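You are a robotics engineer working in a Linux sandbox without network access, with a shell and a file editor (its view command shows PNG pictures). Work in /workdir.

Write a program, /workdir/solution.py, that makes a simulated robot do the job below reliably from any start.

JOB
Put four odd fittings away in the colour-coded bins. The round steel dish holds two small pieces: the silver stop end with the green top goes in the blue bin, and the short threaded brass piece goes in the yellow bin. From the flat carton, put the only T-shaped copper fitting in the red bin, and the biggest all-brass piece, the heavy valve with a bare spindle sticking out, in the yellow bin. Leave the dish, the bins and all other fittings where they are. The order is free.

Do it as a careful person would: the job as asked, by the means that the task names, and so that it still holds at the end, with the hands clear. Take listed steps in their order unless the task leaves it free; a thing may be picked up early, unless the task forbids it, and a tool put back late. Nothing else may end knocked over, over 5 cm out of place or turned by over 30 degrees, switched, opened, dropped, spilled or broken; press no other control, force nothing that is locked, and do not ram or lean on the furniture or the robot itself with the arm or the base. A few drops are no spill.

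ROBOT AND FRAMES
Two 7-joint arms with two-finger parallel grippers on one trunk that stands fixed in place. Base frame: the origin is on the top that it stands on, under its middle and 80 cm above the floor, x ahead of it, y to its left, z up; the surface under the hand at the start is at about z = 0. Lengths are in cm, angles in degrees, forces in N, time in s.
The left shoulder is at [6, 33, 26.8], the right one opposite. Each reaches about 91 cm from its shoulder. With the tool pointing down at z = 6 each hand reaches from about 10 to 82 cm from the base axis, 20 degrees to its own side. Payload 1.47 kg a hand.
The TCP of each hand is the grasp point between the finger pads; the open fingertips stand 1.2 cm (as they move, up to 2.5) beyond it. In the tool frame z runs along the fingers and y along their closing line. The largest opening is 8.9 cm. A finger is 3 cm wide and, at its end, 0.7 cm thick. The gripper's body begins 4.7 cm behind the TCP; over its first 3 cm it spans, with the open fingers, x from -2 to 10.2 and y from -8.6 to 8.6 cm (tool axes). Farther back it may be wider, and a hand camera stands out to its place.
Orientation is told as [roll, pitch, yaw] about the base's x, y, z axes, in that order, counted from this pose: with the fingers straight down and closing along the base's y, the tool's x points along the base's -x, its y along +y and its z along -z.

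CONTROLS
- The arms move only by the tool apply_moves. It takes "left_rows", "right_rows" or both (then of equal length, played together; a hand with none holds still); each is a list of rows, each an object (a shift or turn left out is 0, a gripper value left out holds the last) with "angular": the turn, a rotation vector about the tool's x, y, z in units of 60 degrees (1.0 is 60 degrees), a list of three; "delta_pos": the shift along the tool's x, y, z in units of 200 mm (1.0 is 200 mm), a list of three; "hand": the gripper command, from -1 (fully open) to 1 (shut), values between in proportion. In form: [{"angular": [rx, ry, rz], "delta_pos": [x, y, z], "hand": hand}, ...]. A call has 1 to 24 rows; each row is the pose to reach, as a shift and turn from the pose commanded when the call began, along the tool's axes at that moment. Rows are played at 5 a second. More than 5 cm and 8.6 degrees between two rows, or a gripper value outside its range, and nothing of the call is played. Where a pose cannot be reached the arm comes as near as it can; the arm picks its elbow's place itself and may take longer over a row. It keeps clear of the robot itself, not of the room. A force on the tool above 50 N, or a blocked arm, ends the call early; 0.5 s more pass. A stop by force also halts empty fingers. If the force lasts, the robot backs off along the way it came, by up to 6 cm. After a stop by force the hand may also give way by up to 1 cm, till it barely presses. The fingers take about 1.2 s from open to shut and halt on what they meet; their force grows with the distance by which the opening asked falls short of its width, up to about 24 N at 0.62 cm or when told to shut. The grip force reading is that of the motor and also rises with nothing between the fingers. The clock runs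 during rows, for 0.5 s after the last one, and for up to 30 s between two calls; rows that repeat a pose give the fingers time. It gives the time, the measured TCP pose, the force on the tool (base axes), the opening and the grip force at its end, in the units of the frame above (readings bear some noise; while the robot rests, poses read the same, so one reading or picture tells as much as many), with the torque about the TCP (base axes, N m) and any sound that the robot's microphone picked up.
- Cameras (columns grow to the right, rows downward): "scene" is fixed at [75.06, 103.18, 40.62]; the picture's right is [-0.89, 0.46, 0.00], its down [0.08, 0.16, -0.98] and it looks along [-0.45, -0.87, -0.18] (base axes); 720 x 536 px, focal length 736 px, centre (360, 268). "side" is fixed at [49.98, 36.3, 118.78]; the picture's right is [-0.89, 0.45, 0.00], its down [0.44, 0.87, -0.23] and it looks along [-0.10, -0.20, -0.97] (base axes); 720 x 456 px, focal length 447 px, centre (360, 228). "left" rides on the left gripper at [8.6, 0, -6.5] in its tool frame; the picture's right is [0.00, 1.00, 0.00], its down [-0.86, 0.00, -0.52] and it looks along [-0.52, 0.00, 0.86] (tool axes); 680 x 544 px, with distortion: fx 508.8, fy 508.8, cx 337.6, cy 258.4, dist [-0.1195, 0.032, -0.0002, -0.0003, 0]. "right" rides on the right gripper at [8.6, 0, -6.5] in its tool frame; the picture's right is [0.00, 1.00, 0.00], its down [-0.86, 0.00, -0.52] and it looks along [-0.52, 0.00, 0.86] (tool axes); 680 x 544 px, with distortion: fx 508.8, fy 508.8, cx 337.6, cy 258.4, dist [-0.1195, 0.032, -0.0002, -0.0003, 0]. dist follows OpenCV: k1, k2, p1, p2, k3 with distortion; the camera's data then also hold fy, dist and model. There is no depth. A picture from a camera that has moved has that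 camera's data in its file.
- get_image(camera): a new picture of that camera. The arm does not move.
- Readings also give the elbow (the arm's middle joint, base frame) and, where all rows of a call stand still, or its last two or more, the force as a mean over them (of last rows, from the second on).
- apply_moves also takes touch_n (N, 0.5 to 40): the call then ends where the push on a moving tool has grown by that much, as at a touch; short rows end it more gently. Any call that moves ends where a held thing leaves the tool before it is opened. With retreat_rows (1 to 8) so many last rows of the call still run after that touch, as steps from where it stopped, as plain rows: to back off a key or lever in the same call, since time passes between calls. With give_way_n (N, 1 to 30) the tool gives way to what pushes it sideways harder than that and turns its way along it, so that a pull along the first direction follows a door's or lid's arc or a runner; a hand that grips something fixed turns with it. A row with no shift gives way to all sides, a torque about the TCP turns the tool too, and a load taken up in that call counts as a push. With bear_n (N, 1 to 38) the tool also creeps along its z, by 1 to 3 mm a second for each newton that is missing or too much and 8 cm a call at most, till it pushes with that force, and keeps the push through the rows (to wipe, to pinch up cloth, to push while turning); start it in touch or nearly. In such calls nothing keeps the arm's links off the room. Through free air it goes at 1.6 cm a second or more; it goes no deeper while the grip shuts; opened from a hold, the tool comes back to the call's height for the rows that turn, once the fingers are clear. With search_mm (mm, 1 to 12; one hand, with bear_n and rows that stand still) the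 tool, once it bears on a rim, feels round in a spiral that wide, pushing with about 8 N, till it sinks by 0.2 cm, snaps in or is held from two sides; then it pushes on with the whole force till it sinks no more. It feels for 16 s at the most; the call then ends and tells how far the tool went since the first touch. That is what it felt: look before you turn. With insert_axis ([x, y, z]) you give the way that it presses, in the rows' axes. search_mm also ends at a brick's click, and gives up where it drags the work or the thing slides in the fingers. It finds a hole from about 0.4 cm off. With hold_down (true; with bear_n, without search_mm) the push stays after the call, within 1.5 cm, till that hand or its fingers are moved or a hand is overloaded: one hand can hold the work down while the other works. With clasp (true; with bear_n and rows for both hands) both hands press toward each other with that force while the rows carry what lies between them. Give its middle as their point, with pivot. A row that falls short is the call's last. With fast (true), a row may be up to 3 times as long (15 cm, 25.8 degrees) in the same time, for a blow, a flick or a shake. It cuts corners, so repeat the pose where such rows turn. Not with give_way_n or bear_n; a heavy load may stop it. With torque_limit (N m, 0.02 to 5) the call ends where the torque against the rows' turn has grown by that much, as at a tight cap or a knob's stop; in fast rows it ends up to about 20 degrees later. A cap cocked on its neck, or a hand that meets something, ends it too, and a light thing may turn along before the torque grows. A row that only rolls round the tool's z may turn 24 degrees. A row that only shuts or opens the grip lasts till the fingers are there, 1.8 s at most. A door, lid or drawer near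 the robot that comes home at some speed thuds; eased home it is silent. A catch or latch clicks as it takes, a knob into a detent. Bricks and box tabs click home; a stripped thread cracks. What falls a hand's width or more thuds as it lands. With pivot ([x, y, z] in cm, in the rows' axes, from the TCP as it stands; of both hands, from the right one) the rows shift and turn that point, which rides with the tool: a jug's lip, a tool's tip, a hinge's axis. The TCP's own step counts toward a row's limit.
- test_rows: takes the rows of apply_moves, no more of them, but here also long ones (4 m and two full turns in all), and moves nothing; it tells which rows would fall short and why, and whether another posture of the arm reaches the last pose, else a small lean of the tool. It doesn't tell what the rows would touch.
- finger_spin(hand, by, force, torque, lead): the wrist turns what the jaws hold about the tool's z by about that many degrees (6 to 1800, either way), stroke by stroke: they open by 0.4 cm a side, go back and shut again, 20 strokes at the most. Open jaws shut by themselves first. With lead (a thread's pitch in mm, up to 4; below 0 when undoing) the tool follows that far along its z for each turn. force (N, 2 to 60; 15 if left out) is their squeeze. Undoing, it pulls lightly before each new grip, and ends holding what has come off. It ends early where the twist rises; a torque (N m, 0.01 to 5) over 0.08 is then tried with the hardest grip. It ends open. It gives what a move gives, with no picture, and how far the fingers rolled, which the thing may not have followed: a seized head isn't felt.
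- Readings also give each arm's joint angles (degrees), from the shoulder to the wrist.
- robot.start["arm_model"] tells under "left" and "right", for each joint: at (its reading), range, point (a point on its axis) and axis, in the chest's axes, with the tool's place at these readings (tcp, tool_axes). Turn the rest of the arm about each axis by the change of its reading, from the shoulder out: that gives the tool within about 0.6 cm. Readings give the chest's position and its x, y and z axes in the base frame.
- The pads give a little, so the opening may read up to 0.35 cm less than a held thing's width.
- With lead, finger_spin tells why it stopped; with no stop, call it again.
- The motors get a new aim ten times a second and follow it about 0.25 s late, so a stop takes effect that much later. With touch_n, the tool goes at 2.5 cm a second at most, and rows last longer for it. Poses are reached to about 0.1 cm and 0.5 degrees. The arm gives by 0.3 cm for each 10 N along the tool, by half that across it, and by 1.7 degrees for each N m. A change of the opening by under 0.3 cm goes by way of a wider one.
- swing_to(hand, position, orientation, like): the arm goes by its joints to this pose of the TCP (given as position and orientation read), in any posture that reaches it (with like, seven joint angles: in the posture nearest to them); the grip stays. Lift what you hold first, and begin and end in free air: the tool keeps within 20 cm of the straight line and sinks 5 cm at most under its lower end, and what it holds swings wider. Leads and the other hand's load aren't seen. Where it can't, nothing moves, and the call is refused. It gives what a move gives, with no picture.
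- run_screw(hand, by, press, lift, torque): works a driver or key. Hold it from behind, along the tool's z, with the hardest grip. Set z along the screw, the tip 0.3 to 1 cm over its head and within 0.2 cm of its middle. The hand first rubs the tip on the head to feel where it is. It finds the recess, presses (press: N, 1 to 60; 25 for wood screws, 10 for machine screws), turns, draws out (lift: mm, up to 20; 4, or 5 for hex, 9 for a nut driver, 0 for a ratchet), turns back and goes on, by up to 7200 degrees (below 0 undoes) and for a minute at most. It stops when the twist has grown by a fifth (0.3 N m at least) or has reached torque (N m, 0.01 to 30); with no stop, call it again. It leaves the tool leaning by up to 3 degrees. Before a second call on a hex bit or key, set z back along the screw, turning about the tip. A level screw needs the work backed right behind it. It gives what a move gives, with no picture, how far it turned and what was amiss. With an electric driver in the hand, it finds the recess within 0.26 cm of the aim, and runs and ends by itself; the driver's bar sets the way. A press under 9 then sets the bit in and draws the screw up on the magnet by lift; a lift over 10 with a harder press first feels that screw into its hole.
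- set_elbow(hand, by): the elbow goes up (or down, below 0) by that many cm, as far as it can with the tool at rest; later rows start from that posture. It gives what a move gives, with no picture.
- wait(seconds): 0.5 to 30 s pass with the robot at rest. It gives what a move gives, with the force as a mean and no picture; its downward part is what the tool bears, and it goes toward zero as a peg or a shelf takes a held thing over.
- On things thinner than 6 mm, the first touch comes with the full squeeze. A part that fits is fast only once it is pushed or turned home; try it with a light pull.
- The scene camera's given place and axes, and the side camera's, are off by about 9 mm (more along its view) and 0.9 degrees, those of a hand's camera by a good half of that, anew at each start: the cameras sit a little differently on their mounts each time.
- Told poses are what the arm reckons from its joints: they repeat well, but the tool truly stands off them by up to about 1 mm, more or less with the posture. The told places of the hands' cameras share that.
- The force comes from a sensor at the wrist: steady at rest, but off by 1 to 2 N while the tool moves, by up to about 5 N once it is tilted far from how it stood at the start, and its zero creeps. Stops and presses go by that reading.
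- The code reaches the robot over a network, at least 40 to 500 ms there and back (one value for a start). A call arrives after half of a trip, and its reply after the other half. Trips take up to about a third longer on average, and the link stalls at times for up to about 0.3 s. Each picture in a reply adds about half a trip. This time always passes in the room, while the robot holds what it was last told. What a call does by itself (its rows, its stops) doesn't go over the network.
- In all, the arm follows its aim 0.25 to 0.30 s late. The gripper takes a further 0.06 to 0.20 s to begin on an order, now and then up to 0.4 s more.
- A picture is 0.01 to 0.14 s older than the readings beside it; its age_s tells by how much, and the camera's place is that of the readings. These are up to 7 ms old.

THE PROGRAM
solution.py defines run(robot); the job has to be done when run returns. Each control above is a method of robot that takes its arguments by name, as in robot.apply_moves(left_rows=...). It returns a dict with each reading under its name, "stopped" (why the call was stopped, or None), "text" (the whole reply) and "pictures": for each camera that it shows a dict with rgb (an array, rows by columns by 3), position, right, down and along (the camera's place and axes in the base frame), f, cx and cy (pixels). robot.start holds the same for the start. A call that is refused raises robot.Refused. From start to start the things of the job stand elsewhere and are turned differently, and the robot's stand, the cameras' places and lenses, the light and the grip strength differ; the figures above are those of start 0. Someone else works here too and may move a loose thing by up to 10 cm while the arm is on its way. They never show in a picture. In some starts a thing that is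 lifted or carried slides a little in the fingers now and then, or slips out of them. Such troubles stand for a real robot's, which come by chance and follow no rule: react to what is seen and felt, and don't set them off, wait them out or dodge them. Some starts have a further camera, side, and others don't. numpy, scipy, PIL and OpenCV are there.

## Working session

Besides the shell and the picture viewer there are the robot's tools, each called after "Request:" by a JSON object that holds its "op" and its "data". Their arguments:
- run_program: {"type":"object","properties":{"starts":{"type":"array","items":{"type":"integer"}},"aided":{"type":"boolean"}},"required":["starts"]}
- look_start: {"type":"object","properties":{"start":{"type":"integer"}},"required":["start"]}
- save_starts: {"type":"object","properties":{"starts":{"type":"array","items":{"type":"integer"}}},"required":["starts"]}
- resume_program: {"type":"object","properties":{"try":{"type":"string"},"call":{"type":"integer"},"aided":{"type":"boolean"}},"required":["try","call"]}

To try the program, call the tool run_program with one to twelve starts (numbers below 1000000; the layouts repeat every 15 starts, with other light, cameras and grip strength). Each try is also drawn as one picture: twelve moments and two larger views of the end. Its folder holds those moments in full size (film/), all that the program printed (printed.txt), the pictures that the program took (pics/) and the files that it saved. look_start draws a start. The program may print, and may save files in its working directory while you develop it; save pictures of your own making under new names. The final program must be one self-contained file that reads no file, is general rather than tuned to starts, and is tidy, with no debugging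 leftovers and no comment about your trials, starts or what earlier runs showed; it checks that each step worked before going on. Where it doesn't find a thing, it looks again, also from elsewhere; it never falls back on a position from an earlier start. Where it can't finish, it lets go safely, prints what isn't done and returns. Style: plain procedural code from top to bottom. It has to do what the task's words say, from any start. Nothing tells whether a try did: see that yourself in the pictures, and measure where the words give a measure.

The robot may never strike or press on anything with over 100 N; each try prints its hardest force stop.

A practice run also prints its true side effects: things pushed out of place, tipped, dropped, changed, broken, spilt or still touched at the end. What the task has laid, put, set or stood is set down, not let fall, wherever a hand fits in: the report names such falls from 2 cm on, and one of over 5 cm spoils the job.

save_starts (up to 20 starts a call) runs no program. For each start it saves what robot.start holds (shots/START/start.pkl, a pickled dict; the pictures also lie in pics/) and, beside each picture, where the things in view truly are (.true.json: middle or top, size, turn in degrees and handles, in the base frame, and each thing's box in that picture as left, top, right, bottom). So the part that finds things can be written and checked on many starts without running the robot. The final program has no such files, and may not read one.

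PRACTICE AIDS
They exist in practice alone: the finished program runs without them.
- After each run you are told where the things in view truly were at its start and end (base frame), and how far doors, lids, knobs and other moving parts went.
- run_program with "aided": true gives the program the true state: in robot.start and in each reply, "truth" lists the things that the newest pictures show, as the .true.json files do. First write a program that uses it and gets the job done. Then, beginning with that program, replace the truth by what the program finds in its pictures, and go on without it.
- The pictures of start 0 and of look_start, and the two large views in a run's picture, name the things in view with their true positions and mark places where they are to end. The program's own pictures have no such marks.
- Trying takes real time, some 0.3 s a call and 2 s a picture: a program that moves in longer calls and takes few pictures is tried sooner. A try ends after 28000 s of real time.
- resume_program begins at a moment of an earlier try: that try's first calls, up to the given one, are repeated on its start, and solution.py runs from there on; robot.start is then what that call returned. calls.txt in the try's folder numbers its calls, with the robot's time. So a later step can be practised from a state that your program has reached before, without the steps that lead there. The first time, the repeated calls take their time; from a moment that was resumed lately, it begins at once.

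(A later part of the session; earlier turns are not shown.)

View /workdir/dev/v.png

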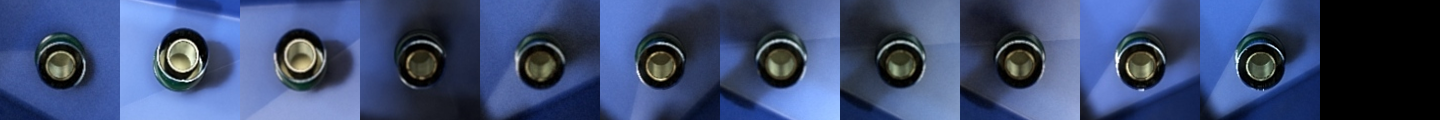

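```bash
cd /workdir; ls; ls dev; cat dev/build.sh; wc -l dev/see.py dev/job.py
```

```text
dev
pics
runs
shots
solution.py
start0
C.pkl
R.pkl
a.txt
aided2.py
b.txt
build.sh
cam.py
data.py
devtail.py
job.py
lib0.py
m_right0.png
m_right1.png
m_side0.png
m_side1.png
maps.py
motion.py
pieces.py
places.py
rec.py
see.py
sl.py
slips.py
sliptail.py
solution_014_dev.py
stats.py
sum.sh
t_all.py
t_bins.py
t_cal.py
t_cal2.py
t_check.py
t_coarse.py
t_col.py
t_dish.py
t_err.py
t_piece.py
t_places.py
t_plan.py
t_se.py
t_share.py
t_show.py
t_tune.py
t_v.py
t_v2.py
t_v3.py
v.png
v2.png
vision.py
whole.py
#!/bin/bash
cd /workdir/dev
if [ "$1" = dev ]; then cat see.py job.py devtail.py > ../solution.py
else cat see.py job.py | grep -v '#D$' > ../solution.py; fi
cat see.py job.py > whole.py
python -m py_compile ../solution.py && rm -rf ../__pycache__ && wc -l ../solution.py
  499 dev/see.py
  536 dev/job.py
 1035 total
```

```bash
cd /workdir; cat dev/see.py
```

```text
"""Puts four fittings into their colour-coded bins, finding everything with the hand cameras.

Lengths are in cm, angles in degrees. A thing's pose is a 4 x 4 matrix in the base frame.
A hand's pose is [x, y, z, roll, tilt, yaw], as the robot reads it; a positive tilt lifts the camera's side.
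"""
from itertools import product

import cv2
import numpy as np
from scipy import ndimage
from scipy.spatial import cKDTree
from scipy.spatial.transform import Rotation

JOBS = [('stop end', 'blue'), ('threaded piece', 'yellow'), ('brass valve', 'yellow'), ('copper tee', 'red')]

# Lowest hue, highest hue and least saturation.
COLOURS = {'copper': (2, 27, 0.2), 'brass': (28, 68, 0.15), 'brass to green': (28, 170, 0.1),
           'red': (-22, 12, 0.3), 'yellow': (33, 62, 0.4), 'blue': (205, 240, 0.3)}
# The tone that each camera's greys are brought to before colours are judged.
WARM_GREY = (1.08, 1.0, 0.92)

# parts: cylinders as (end, end, radius); all have the piece's colour, save the first 'plain parts'.
# rests: the ways the piece can lie, as (turn, height over the ground).
# grips: (point, closing direction, width).
AROUND = [(np.cos(a), np.sin(a), 0) for a in np.radians(range(0, 180, 15))]
PIECES = {
    'copper tee': {
        'colour': 'copper', 'source': 'carton',
        'parts': [((0, -4.45, 0), (0, 4.45, 0), 1.85), ((0, 0, 0), (4.65, 0, 0), 1.85)],
        'rests': [((0, 0, 0), 1.85)],
        'grips': [((3.7, 0, 0), (0, 1, 0), 3.7), ((0, -3.8, 0), (1, 0, 0), 3.7), ((0, 3.8, 0), (1, 0, 0), 3.7)]},
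    'brass valve': {
        'colour': 'brass', 'source': 'carton',
        'parts': [((0, -3.33, 0), (0, -2.04, 0), 2.72), ((0, -2.04, 0), (0, -1.3, 0), 1.25),
                  ((0, -1.3, 0), (0, 1.8, 0), 1.7), ((0, 1.8, 0), (0, 3.2, 0), 1.92), ((0, 0, 0), (3.55, 0, 0), 1.58),
                  ((3.55, 0, 0), (5.25, 0, 0), 0.8), ((5.25, 0, 0), (6.5, 0, 0), 0.28)],
        'rests': [((-6, 15, 0), 2.45), ((186, 15, 0), 2.45)],
        'grips': [((0, 0, 0), (0, 1, 0), 6.6)]},
    'threaded piece': {
        'colour': 'brass', 'source': 'dish',
        'parts': [((0, 0, -1.5), (0, 0, 1.5), 1.0), ((0, 0, -0.3), (0, 0, 0.3), 1.22)],
        'rests': [((90, 0, 0), 1.1), ((0, 0, 0), 1.5)],
        'grips': [((0, 0, 0), (0, 0, 1), 3.0)] + [((0, 0, 0), way, 2.4) for way in AROUND]},
    'stop end': {
        'colour': 'brass to green', 'source': 'dish', 'plain parts': 1,
        'parts': [((0, 0, -0.5), (0, 0, 1.65), 1.06), ((0, 0, -1.65), (0, 0, -1.37), 1.05),
                  ((0, 0, -1.37), (0, 0, -0.5), 1.3), ((0, 0, 1.55), (0, 0, 1.68), 0.7)],
        'rests': [((0, 0, 0), 1.65), ((95, 0, 0), 1.3), ((180, 0, 0), 1.65)],
        'grips': [((0, 0, 0), (0, 0, 1), 3.3)] + [((0, 0, 0.9), way, 2.4) for way in AROUND]},
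}

# A bin's x runs from its low mouth to its back wall.
BINS = ('red', 'yellow', 'blue')
BIN_RIM, BIN_LIP, BIN_FLOOR = 12.5, 6.9, 0.4
BIN_SIDE_EDGES = [((-11.2, 7.35, BIN_RIM), (11.2, 7.35, BIN_RIM)), ((-11.2, -7.35, BIN_RIM), (11.2, -7.35, BIN_RIM))]
BIN_END_EDGES = [((-11.7, 6.4, BIN_RIM), (-11.6, 6.3, BIN_LIP)), ((-11.7, -6.4, BIN_RIM), (-11.6, -6.3, BIN_LIP)),
                 ((-11.65, -6.2, BIN_LIP), (-11.65, 6.2, BIN_LIP)), ((11.72, -6.9, BIN_RIM), (11.72, 6.9, BIN_RIM))]
BIN_FLOOR_CORNERS = [(-11, -6.7, BIN_FLOOR), (11, -6.7, BIN_FLOOR), (11, 6.7, BIN_FLOOR), (-11, 6.7, BIN_FLOOR)]
DISH_RIM_RADIUS, DISH_RIM, DISH_FLOOR_RADIUS, DISH_FLOOR = 7.4, 4.2, 6.3, 1.35
CARTON_TOP, BENCH = 4.5, 0.2

FULL_OPENING = 8.9
OPEN_FINGER_EDGES = [((1.2, 4.45, 1.1), (-1.2, 4.45, 1.1)), ((-1.47, 4.45, 0.8), (-1.47, 4.45, -0.3)),
                     ((1.42, 4.7, 1.15), (1.42, 5.1, 1.15)), ((1.5, 5.17, 1.0), (1.5, 5.17, -0.5))]
DOWN = np.diag([-1.0, 1.0, -1.0, 1.0])

# Wide views as (hand, x, y, yaw); the first few are always taken, the others only in a search.
STATIONS = [('right', 48, -10, -90), ('left', 38, 54, -90), ('left', 46, 25, -90), ('left', 21, 15, -70),
            ('left', 22, 56, -90), ('left', 42, 6, -120), ('right', 28, -12, -60), ('right', 50, -32, -120)]
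FIRST_STATIONS = 4
PARKING = {'left': (32, 48), 'right': (36, -33)}
TRAVEL_HEIGHT = 38
# The hand leans so that its camera stays above a bin's rim while the fingers reach the floor.
TILT = 20
# Scores of a fit: worth a closer look, recognised, and recognised without searching for a better one.
LIKELY, SURE, PLAIN = 0.2, 0.27, 0.33
CELL, MAP_CELLS, MAP_LEVELS = 0.25, 200, 120
ATTEMPTS = 6

state = {}


# ---------------------------------------------------------------- geometry

def unit(vectors):
    return vectors / np.maximum(np.linalg.norm(vectors, axis=-1, keepdims=True), 1e-9)


def frame(place=(0, 0, 0), turn=(0, 0, 0)):
    matrix = np.eye(4)
    matrix[:3, :3] = Rotation.from_euler('xyz', turn, degrees=True).as_matrix()
    matrix[:3, 3] = place
    return matrix


def heading(vector):
    return np.degrees(np.arctan2(vector[1], vector[0]))


def to_base(pose, points):
    return np.asarray(points) @ pose[:3, :3].T + pose[:3, 3]


def to_local(pose, points):
    return (np.asarray(points) - pose[:3, 3]) @ pose[:3, :3]


def place_contour(pose, contour):
    return np.hstack([to_base(pose, contour[:, :3]), contour[:, 3:] @ pose[:3, :3].T])


def polyline(corners, spacing=0.5):
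    corners = np.array(corners, float)
    return np.concatenate([np.linspace(a, b, int(np.linalg.norm(b - a) / spacing) + 2)
                           for a, b in zip(corners, corners[1:])])


def strokes(lines, spacing):
    """A contour along straight lines: each row is a point and its tangent."""
    rows = []
    for a, b in np.array(lines, float):
        points = polyline([a, b], spacing)
        rows.append(np.hstack([points, np.tile(unit(b - a), (len(points), 1))]))
    return np.concatenate(rows)


def circle(centre, axis, radius, spacing):
    u, v = np.linalg.svd([axis])[2][1:]
    angles = np.linspace(0, 2 * np.pi, int(2 * np.pi * radius / spacing) + 4, endpoint=False)[:, None]
    cos, sin = np.cos(angles), np.sin(angles)
    return np.hstack([centre + radius * (cos * u + sin * v), cos * v - sin * u])


def inside(parts, points, margin=-0.01):
    result = np.zeros(points.shape[:-1], bool)
    for a, b, radius in parts:
        axis, offset = np.subtract(b, a), points - a
        length = np.linalg.norm(axis)
        along = offset @ axis / length
        within_ends = np.abs(along - length / 2) < length / 2 + margin
        result |= within_ends & ((offset ** 2).sum(-1) - along ** 2 < (radius + margin) ** 2)
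    return result


def in_sight(parts, points, viewer):
    depths = np.geomspace(0.05, 8, 24)[:, None, None]
    return ~inside(parts, points + depths * unit(viewer - points)).any(0)


def surface(parts, spacing):
    return np.concatenate([circle(centre, np.subtract(b, a), radius, spacing)[:, :3]
                           for a, b, radius in parts for centre in polyline([a, b], spacing)])


def contour_of(name, viewer):
    """The edges that a thing shows to a viewer, both in the thing's own frame."""
    if name == 'dish':
        return np.concatenate([circle((0, 0, DISH_RIM), (0, 0, 1), DISH_RIM_RADIUS, 0.3),
                               circle((0, 0, DISH_FLOOR), (0, 0, 1), DISH_FLOOR_RADIUS, 0.3)])
    if name in BINS:
        floor = strokes(list(zip(BIN_FLOOR_CORNERS, np.roll(BIN_FLOOR_CORNERS, 1, 0))), 0.8)
        rise = (viewer - floor[:, :3]) / viewer[2]
        at_lip, at_rim = floor[:, :3] + rise * BIN_LIP, floor[:, :3] + rise * BIN_RIM
        seen = (np.abs(at_rim[:, 1]) < 7) & (at_rim[:, 0] < 10.7) & (at_lip[:, 0] > -11)
        return np.concatenate([strokes(BIN_SIDE_EDGES, 0.5), strokes(BIN_END_EDGES, 0.25), floor[seen]])
    parts, rows = PIECES[name]['parts'], []
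    for a, b, radius in parts:
        axis = unit(np.subtract(b, a))
        rows += [circle(end, axis, radius, 0.15) for end in (a, b)]
        toward = viewer - a - (viewer - a) @ axis * axis
        lean = radius / max(np.linalg.norm(toward), radius)
        for side in (-1, 1) if lean < 0.5 else ():
            out = radius * (lean * unit(toward) + side * np.sqrt(1 - lean ** 2) * np.cross(axis, unit(toward)))
            rows.append(strokes([(a + out, b + out)], 0.1))
    rows = np.concatenate(rows)
    across = np.abs((unit(viewer - rows[:, :3]) * rows[:, 3:]).sum(1)) < 0.8
    return rows[across & in_sight(parts, rows[:, :3], viewer)]


def fingertip(width):
    """How far the fingertips stand beyond the TCP at this opening."""
    return np.sqrt(5.5 ** 2 - (width / 2 - 0.9) ** 2) - 3.0


# ---------------------------------------------------------------- pictures

def edge_field(rgb):
    """Each pixel's edge, as its strength times the cosine and sine of twice its normal's angle."""
    lab = cv2.GaussianBlur(cv2.cvtColor(rgb, cv2.COLOR_RGB2Lab) * np.float32([1, 2, 2]), (0, 0), 0.8)
    gx, gy = cv2.Sobel(lab, -1, 1, 0) / 8, cv2.Sobel(lab, -1, 0, 1) / 8
    xx, yy, xy = (gx * gx).sum(2), (gy * gy).sum(2), (gx * gy).sum(2)
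    scale = 0.5 * (xx + yy) + cv2.GaussianBlur(xx + yy, (0, 0), 2.0) + 25
    return np.dstack([xx - yy, 2 * xy]) / scale[..., None]


def grey_tones(rgb):
    pixels = rgb[::16, ::16].reshape(-1, 3).astype(float)
    greys = pixels[(pixels.min(1) > np.maximum(60, 0.75 * pixels.max(1))) & (pixels.max(1) < 245)]
    return list(greys / greys.mean(1, keepdims=True))


def colour_share(picture, colour):
    if colour not in picture:
        low, high, least = COLOURS[colour]
        hsv = cv2.cvtColor(cv2.GaussianBlur(picture['rgb'], (0, 0), 1.2) * picture['gains'] + 3, cv2.COLOR_RGB2HSV)
        off = np.abs((hsv[..., 0] - (low + high) / 2 + 180) % 360 - 180) - (high - low) / 2
        share = np.clip(0.5 - off / 8, 0, 1) * np.clip(0.5 + (hsv[..., 1] - least) / 0.15, 0, 1)
        picture[colour] = share * picture['clear']
    return picture[colour]


def project(picture, points):
    seen = to_local(picture['camera'], points) @ picture['lens'].T
    return seen[..., :2] / np.maximum(seen[..., 2:], 1e-3)


def sample(image, pixels):
    return cv2.remap(image, np.clip(pixels, -9, 9999).astype(np.float32), None, cv2.INTER_LINEAR)


def tool_at(hand_pose):
    return frame(hand_pose[:3], hand_pose[3:]) @ DOWN


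def tool_frame(hand, reading):
    return tool_at([*reading[hand + '_position'], *reading[hand + '_orientation']])


def undistorted(hand, reading):
    raw = reading['pictures'][hand]
    lens = np.array([[raw['f'], 0, raw['cx']], [0, raw.get('fy', raw['f']), raw['cy']], [0, 0, 1]])
    return cv2.undistort(np.ascontiguousarray(raw['rgb']), lens, np.array(raw.get('dist', np.zeros(5)))), lens


def develop(hand, reading):
    """A hand camera's picture with its edges, its camera's pose, and a mask of what fingers and load leave clear."""
    rgb, lens = undistorted(hand, reading)
    tool, width = tool_frame(hand, reading), reading[hand + '_gripper_width']
    state['greys'].setdefault(hand, [WARM_GREY]).extend(grey_tones(rgb))
    picture = {'rgb': rgb, 'gains': np.float32(WARM_GREY / np.median(state['greys'][hand], 0)), 'lens': lens,
               'camera': tool @ state['mount'][hand], 'clear': np.ones(rgb.shape[:2], np.float32)}
    section = ((-0.1, 0.1), (0.9, 0.1), (1.5, -2.0), (1.5, -4.3), (-0.1, -4.3))
    blocks = [[(x, side * (width / 2 + y), fingertip(width) + z) for x in (-1.6, 1.6) for y, z in section]
              for side in (-1, 1)]
    if hand in state['load']:
        blocks.append(1.15 * state['load'][hand])
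    for block in blocks:
        cv2.fillConvexPoly(picture['clear'], cv2.convexHull(project(picture, to_base(tool, block)).astype(np.int32)), 0)
    picture['edges'] = edge_field(rgb) * picture['clear'][..., None]
    return picture


def edge_profiles(picture, contour, centre, offsets):
    """The edge strength across each contour point in view, and its shift in pixels per cm and degree of the model."""
    pixels = project(picture, contour[:, :3])
    points = contour[:, :3]
    normals = unit(project(picture, points + 0.01 * contour[:, 3:]) - pixels) @ [[0, 1], [-1, 0]]
    shifts = [*np.eye(3), *(np.cross(np.radians(axis), points - centre) for axis in np.eye(3))]
    slopes = np.stack([100 * ((project(picture, points + 0.01 * s) - pixels) * normals).sum(1) for s in shifts], 1)
    field = sample(picture['edges'], pixels[:, None] + offsets[:, None] * normals[:, None])
    nx, ny = normals.T[..., None]
    profiles = np.maximum(field[..., 0] * (nx * nx - ny * ny) + field[..., 1] * 2 * nx * ny, 0) ** 1.5
    return profiles, slopes, sample(picture['clear'], pixels[None])[0] > 0.5


def fit_contour(pictures, contour_from, pose, spread):
    """Moves a model by about its spread (shifts, turns) till its contour lies on the edges; gives pose and score."""
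    random = np.random.default_rng(0)
    spread = np.array(spread, float) + 1e-4
    offsets = np.arange(-60, 60.1, 0.5)
    total = np.zeros(6)
    for share in (1.0, 0.4, 0):
        found = []
        for picture in pictures:
            contour = place_contour(pose, contour_from(to_local(pose, picture['camera'][:3, 3])))
            found.append(edge_profiles(picture, contour, pose[:3, 3], offsets))
        profiles, slopes, seen = (np.concatenate(part) for part in zip(*found))
        if seen.mean() < 0.3:
            return pose, 0.0
        profiles, slopes = profiles[seen], slopes[seen]
        step, cover = np.zeros(6), np.diag((spread * share) ** 2)
        for _ in range(6 if share else 0):
            tries = random.multivariate_normal(step, cover, 500)
            moves = tries @ slopes.T
            smooth = ndimage.gaussian_filter1d(profiles, 0.5 * moves.std(0).mean() + 1, mode='constant')
            index = np.clip(moves * 2 + 120.5, 0, 240).astype(int) + len(offsets) * np.arange(len(slopes))
            costs = 0.002 * (((tries + total) / spread) ** 2).sum(1) - smooth.take(index).mean(1)
            best = tries[np.argsort(costs)[:40]]
            step, cover = best.mean(0), 0.7 * np.cov(best.T) + 0.3 * cover
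        for sigma in np.linspace(1.6, 1.0, 12):
            near = profiles * np.exp(-0.5 * ((offsets - (slopes @ step)[:, None]) / sigma) ** 2)
            prior = 0.01 * len(slopes) * sigma ** 3 / spread ** 2
            step = np.linalg.solve(slopes.T @ (near.sum(1)[:, None] * slopes) + np.diag(prior),
                                   slopes.T @ near @ offsets - prior * total)
        total += step
        pose = frame(pose[:3, 3] + step[:3], step[3:]) @ frame(-pose[:3, 3]) @ pose
    support = near.max(1) - profiles[:, np.abs(offsets) < 12].mean(1)
    return pose, support.mean() * min(1, seen.mean() / 0.6)


def calibrate(hand, readings):
    """Finds how a camera really sits on its hand, from the outline of the open fingers in its pictures."""
    start = state['robot'].start
    raw = start['pictures'][hand]
    told = frame(raw['position'])
    told[:3, :3] = np.transpose([raw['right'], raw['down'], raw['along']])
    told = np.linalg.inv(tool_frame(hand, start)) @ told
    for reading in readings:
        rgb, lens = undistorted(hand, reading)
        state['backlit'][hand] = np.maximum(state['backlit'].get(hand, 0), rgb.max(2))
    silhouette = np.dstack([2 * np.clip(state['backlit'][hand], 55, 90)] * 3)
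    picture = {'lens': lens, 'camera': np.eye(4), 'edges': edge_field(silhouette), 'clear': np.ones(rgb.shape[:2])}
    finger = strokes(OPEN_FINGER_EDGES, 0.05)
    fingers = place_contour(np.linalg.inv(told), np.concatenate([finger, finger * [1, -1, 1, 1, -1, 1]]))
    error, score = fit_contour([picture], lambda _: fingers, np.eye(4), [0.35, 0.35, 0.6, 0.3, 0.3, 0.3])
    if score > state['mount score'].get(hand, -1):
        state['mount'][hand], state['mount score'][hand] = told @ np.linalg.inv(error), score


def plane_to_pixels(picture, height):
    matrix = picture['lens'] @ np.linalg.inv(picture['camera'])[:3]
    return np.column_stack([matrix[:, 0], matrix[:, 1], matrix[:, 2] * height + matrix[:, 3]])


def relief(pictures, heights):
    """Points in space along the first picture's edges, each at the height where the other pictures agree with it."""
    details = []
    for picture in pictures:
        lab = cv2.cvtColor(picture['rgb'], cv2.COLOR_RGB2Lab).astype(np.float32)
        detail = cv2.GaussianBlur(lab, (0, 0), 0.8) - cv2.GaussianBlur(lab, (0, 0), 3)
        energy = np.sqrt(cv2.GaussianBlur((detail ** 2).sum(2), (0, 0), 3))
        details.append(detail * (picture['clear'] / (energy + 3))[..., None])
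    first = pictures[0]
    rows, columns = np.multiply(np.nonzero(np.linalg.norm(first['edges'][::2, ::2], axis=2) > 0.3), 2)
    costs = np.zeros((len(heights), len(rows)))
    for cost, height in zip(costs, heights):
        for picture, detail in zip(pictures[1:], details[1:]):
            warp = plane_to_pixels(picture, height) @ np.linalg.inv(plane_to_pixels(first, height))
            moved = cv2.warpPerspective(detail, warp, detail.shape[1::-1], flags=cv2.INTER_LINEAR | cv2.WARP_INVERSE_MAP)
            cost += cv2.blur((moved - details[0]) ** 2, (9, 9))[rows, columns].sum(1)
    best, least = costs.argmin(0), costs.min(0)
    rival = np.where(np.abs(np.arange(len(heights))[:, None] - best) > 4, costs, np.inf).min(0)
    energy = cv2.blur(details[0] ** 2, (9, 9))[rows, columns].sum(1)
    sure = (least < 0.65 * rival) & (least < 0.7 * energy) & (best < len(heights) - 1)
    rays = np.column_stack([columns, rows, np.ones(len(rows))])[sure] @ np.linalg.inv(first['lens']).T
    rays, origin = rays @ first['camera'][:3, :3].T, first['camera'][:3, 3]
    points = origin + rays * ((heights[best[sure]] - origin[2]) / rays[:, 2])[:, None]
    return points[cKDTree(points).query_ball_point(points, 0.025 * origin[2], return_length=True) >= 18]


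# ---------------------------------------------------------------- recognising things

def tinted_points(name, viewer):
    """The points of a thing that show its colour to a viewer, both in the thing's own frame."""
    if name in BINS:
        return np.mgrid[-10:11.6:0.4, -7.2:7.3:0.4, BIN_RIM:BIN_RIM + 1].reshape(3, -1).T
    if name == 'dish':
        return np.empty((0, 3))
    parts = PIECES[name]['parts']
    points = surface(parts[PIECES[name].get('plain parts', 0):], 0.2)
    return points[in_sight(parts, points, viewer)]


def is_small(name):
    return name in PIECES and PIECES[name]['source'] == 'dish'


def colour_of(name):
    return PIECES[name]['colour'] if name in PIECES else name


def spread_of(name):
    """How far a first guess of a thing's pose may be off, in its three shifts and three turns."""
    return np.array([0.15, 0.15, 0.15, 2, 2, 3] if name in PIECES else [0.7, 0.7, 0, 0, 0, 1.5])


def is_in_dish(place):
    return 'dish' in state['poses'] and np.linalg.norm(place[:2] - state['poses']['dish'][:2, 3]) < DISH_RIM_RADIUS


def underside(name, pose):
    return to_base(pose, surface(PIECES[name]['parts'], 0.3))[:, 2].min()


def can_rest(name, pose):
    """A piece is neither sunk into the ground nor where another one is; only a large one may lie on top of things."""
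    gap = underside(name, pose) - (DISH_FLOOR if is_in_dish(pose[:3, 3]) else BENCH)
    others = [state['poses'][thing][:3, 3] for thing in PIECES if thing != name and thing in state['poses']]
    return -0.7 < gap < (1 if is_small(name) else 9) and all(np.linalg.norm(pose[:3, 3] - o) > 1.8 for o in others)


def fit(name, pictures, pose, spread):
    """Fits a thing near a pose; gives the pose and a score for both its edges and its colour."""
    pose, score = fit_contour(pictures, lambda viewer: contour_of(name, viewer), pose, spread)
    if name == 'dish':
        return pose, score
    if name in PIECES and not can_rest(name, pose):
        return pose, 0.0
    shares = []
    for picture in pictures:
        pixels = project(picture, to_base(pose, tinted_points(name, to_local(pose, picture['camera'][:3, 3]))))[None]
        seen = sample(picture['clear'], pixels).sum() + 1
        shares.append(sample(colour_share(picture, colour_of(name)), pixels).sum() / seen)
    return pose, score * min(1, max(shares) / 0.4)


def stamp(points, values, half):
    image = np.zeros((2 * half + 1, 2 * half + 1, values.shape[1]), np.float32)
    index = np.clip(np.rint(points[:, :2]).astype(int) + half, 0, 2 * half)
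    np.add.at(image, (index[:, 1], index[:, 0]), values / len(points))
    return cv2.GaussianBlur(image, (0, 0), 1.0)


def ground_features(pictures, grid, colour):
    """The edges and the share of one colour on a level grid, as the mean over the pictures that show each place."""
    features, shown = 0, 0
    for picture in pictures:
        pixels = project(picture, grid)
        clear = cv2.erode(sample(picture['clear'], pixels), np.ones((5, 5)))[..., None]
        share = sample(colour_share(picture, colour), pixels) if colour in COLOURS else 0 * clear
        features += clear * np.dstack([edge_field(sample(picture['rgb'], pixels)), 0.6 * share])
        shown += clear
    return features / np.maximum(shown, (len(pictures) + 1) / 2)


def sweep(name, pictures, rest, height, tile):
    """Slides and turns a resting thing over the ground in one tile of the view; gives its best places as (score, pose)."""
    above = to_local(rest, (0, 0, 1000))
    contour, patch = place_contour(rest, contour_of(name, above)), to_base(rest, tinted_points(name, above))
    contour = contour[contour[:, 2] > height - 2.8]
    size = np.linalg.norm(contour[:, :2], axis=1).max()
    cell = max(0.025 * size, 0.08)
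    half = int(size / cell) + 10
    camera = pictures[0]['camera']
    ray = camera[:3, :3] @ (tile[0], tile[1], 1)
    distance, across = (height - camera[2, 3]) / ray[2], heading(camera[:, 0])
    plane = frame(camera[:3, 3] + distance * ray, (0, 0, across))
    reach = int(tile[2] * distance / cell) + half
    grid = to_base(plane, cell * np.mgrid[0:1, -reach:reach + 1, -reach:reach + 1][::-1, 0].transpose(1, 2, 0))
    features = ground_features(pictures, grid, colour_of(name))
    viewer = to_local(plane, np.mean([picture['camera'][:3, 3] for picture in pictures], 0))
    slant = np.eye(4) / cell
    slant[:2, 2] = -viewer[:2] / viewer[2] / cell
    is_round = cKDTree(contour[:, :3]).query(to_base(frame(turn=(0, 0, 50)), contour[:, :3]))[0].max() < 0.3
    yaws = [0] if is_round else range(0, 180, 3) if name in BINS else range(0, 360, 8)
    scores = []
    for yaw in yaws:
        flat = slant @ frame((0, 0, -height), (0, 0, yaw))
        line = place_contour(flat, contour)
        double = 2 * np.arctan2(line[:, 4], line[:, 3])
        blot = stamp(to_base(flat, patch), np.ones((len(patch), 1)), half)
        template = np.dstack([stamp(line, -np.column_stack([np.cos(double), np.sin(double)]), half),
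                              blot - 0.6 * cv2.blur(blot, (half // 2 * 2 + 1,) * 2)])
        scores.append(cv2.matchTemplate(features, template, cv2.TM_CCORR))
    best, turned = np.max(scores, 0), np.argmax(scores, 0)
    peaks = np.argwhere((best == ndimage.maximum_filter(best, 11)) & (best > 0.1))
    return [(best[r, c], frame((*grid[r + half, c + half, :2], 0), (0, 0, across + yaws[turned[r, c]])) @ rest)
            for r, c in peaks]


def guesses_for(name, pictures):
    """The few likeliest poses for each way that a thing can rest, on each ground that it can rest on."""
    if name in PIECES:
        grounds = (DISH_FLOOR if is_small(name) else CARTON_TOP, BENCH)
        rests = [(frame((0, 0, ground + lift), turn), ground + lift, ground)
                 for turn, lift in PIECES[name]['rests'] for ground in grounds]
        tiles = [(x, y, 0.25) for x in (-0.44, 0, 0.44) for y in (-0.3, 0.1)] + [(0, 0.4, 0.2)]
    else:
        rests = [(frame(turn=(0, 0, yaw)), BIN_RIM, 0) for yaw in (0, 180)] if name in BINS else [(frame(), DISH_RIM, 0)]
        tiles = [(0, 0, 0.7)]
    guesses = []
    for rest, height, ground in rests:
        places = [place for tile in tiles for place in sweep(name, pictures, rest, height, tile)
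                  if name not in PIECES or is_in_dish(place[1][:3, 3]) == (ground == DISH_FLOOR)]
        distinct = []
        for _, pose in sorted(places, key=lambda place: -place[0])[:20]:
            if all(np.abs(pose - kept).max() > 0.8 for kept in distinct):
                distinct.append(pose)
        guesses += distinct[:3]
    return guesses


def recognise(name, pictures, hint=None):
    """Searches a set of pictures for a bin, the dish or a piece; gives the likeliest pose and its score."""
    if is_small(name):
        pose, score = recognise('dish', pictures)
        if score > PLAIN:
            state['poses']['dish'] = pose
    fits = [(None, 0)] if hint is None else [fit(name, pictures, hint, 1.5 * spread_of(name))]
    if fits[0][1] < PLAIN or name not in PIECES:
        guesses = guesses_for(name, pictures)
        fits += [fit(name, pictures, pose, spread_of(name)) for pose in guesses]
        if name in PIECES and max(score for _, score in fits) < SURE:
            fits += [fit(name, pictures, pose, 4 * spread_of(name)) for pose in guesses]
    pose, score = max(fits, key=lambda found: found[1])
    if name in PIECES and score > 0.7 * LIKELY:
        fits += [fit(name, pictures, pose @ frame(side * way), spread_of(name)) for way in np.eye(3) for side in (-0.4, 0.4)]
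    state['fits'] = [f for f in fits if f[0] is not None]  #D
    return max(fits, key=lambda found: found[1])
```

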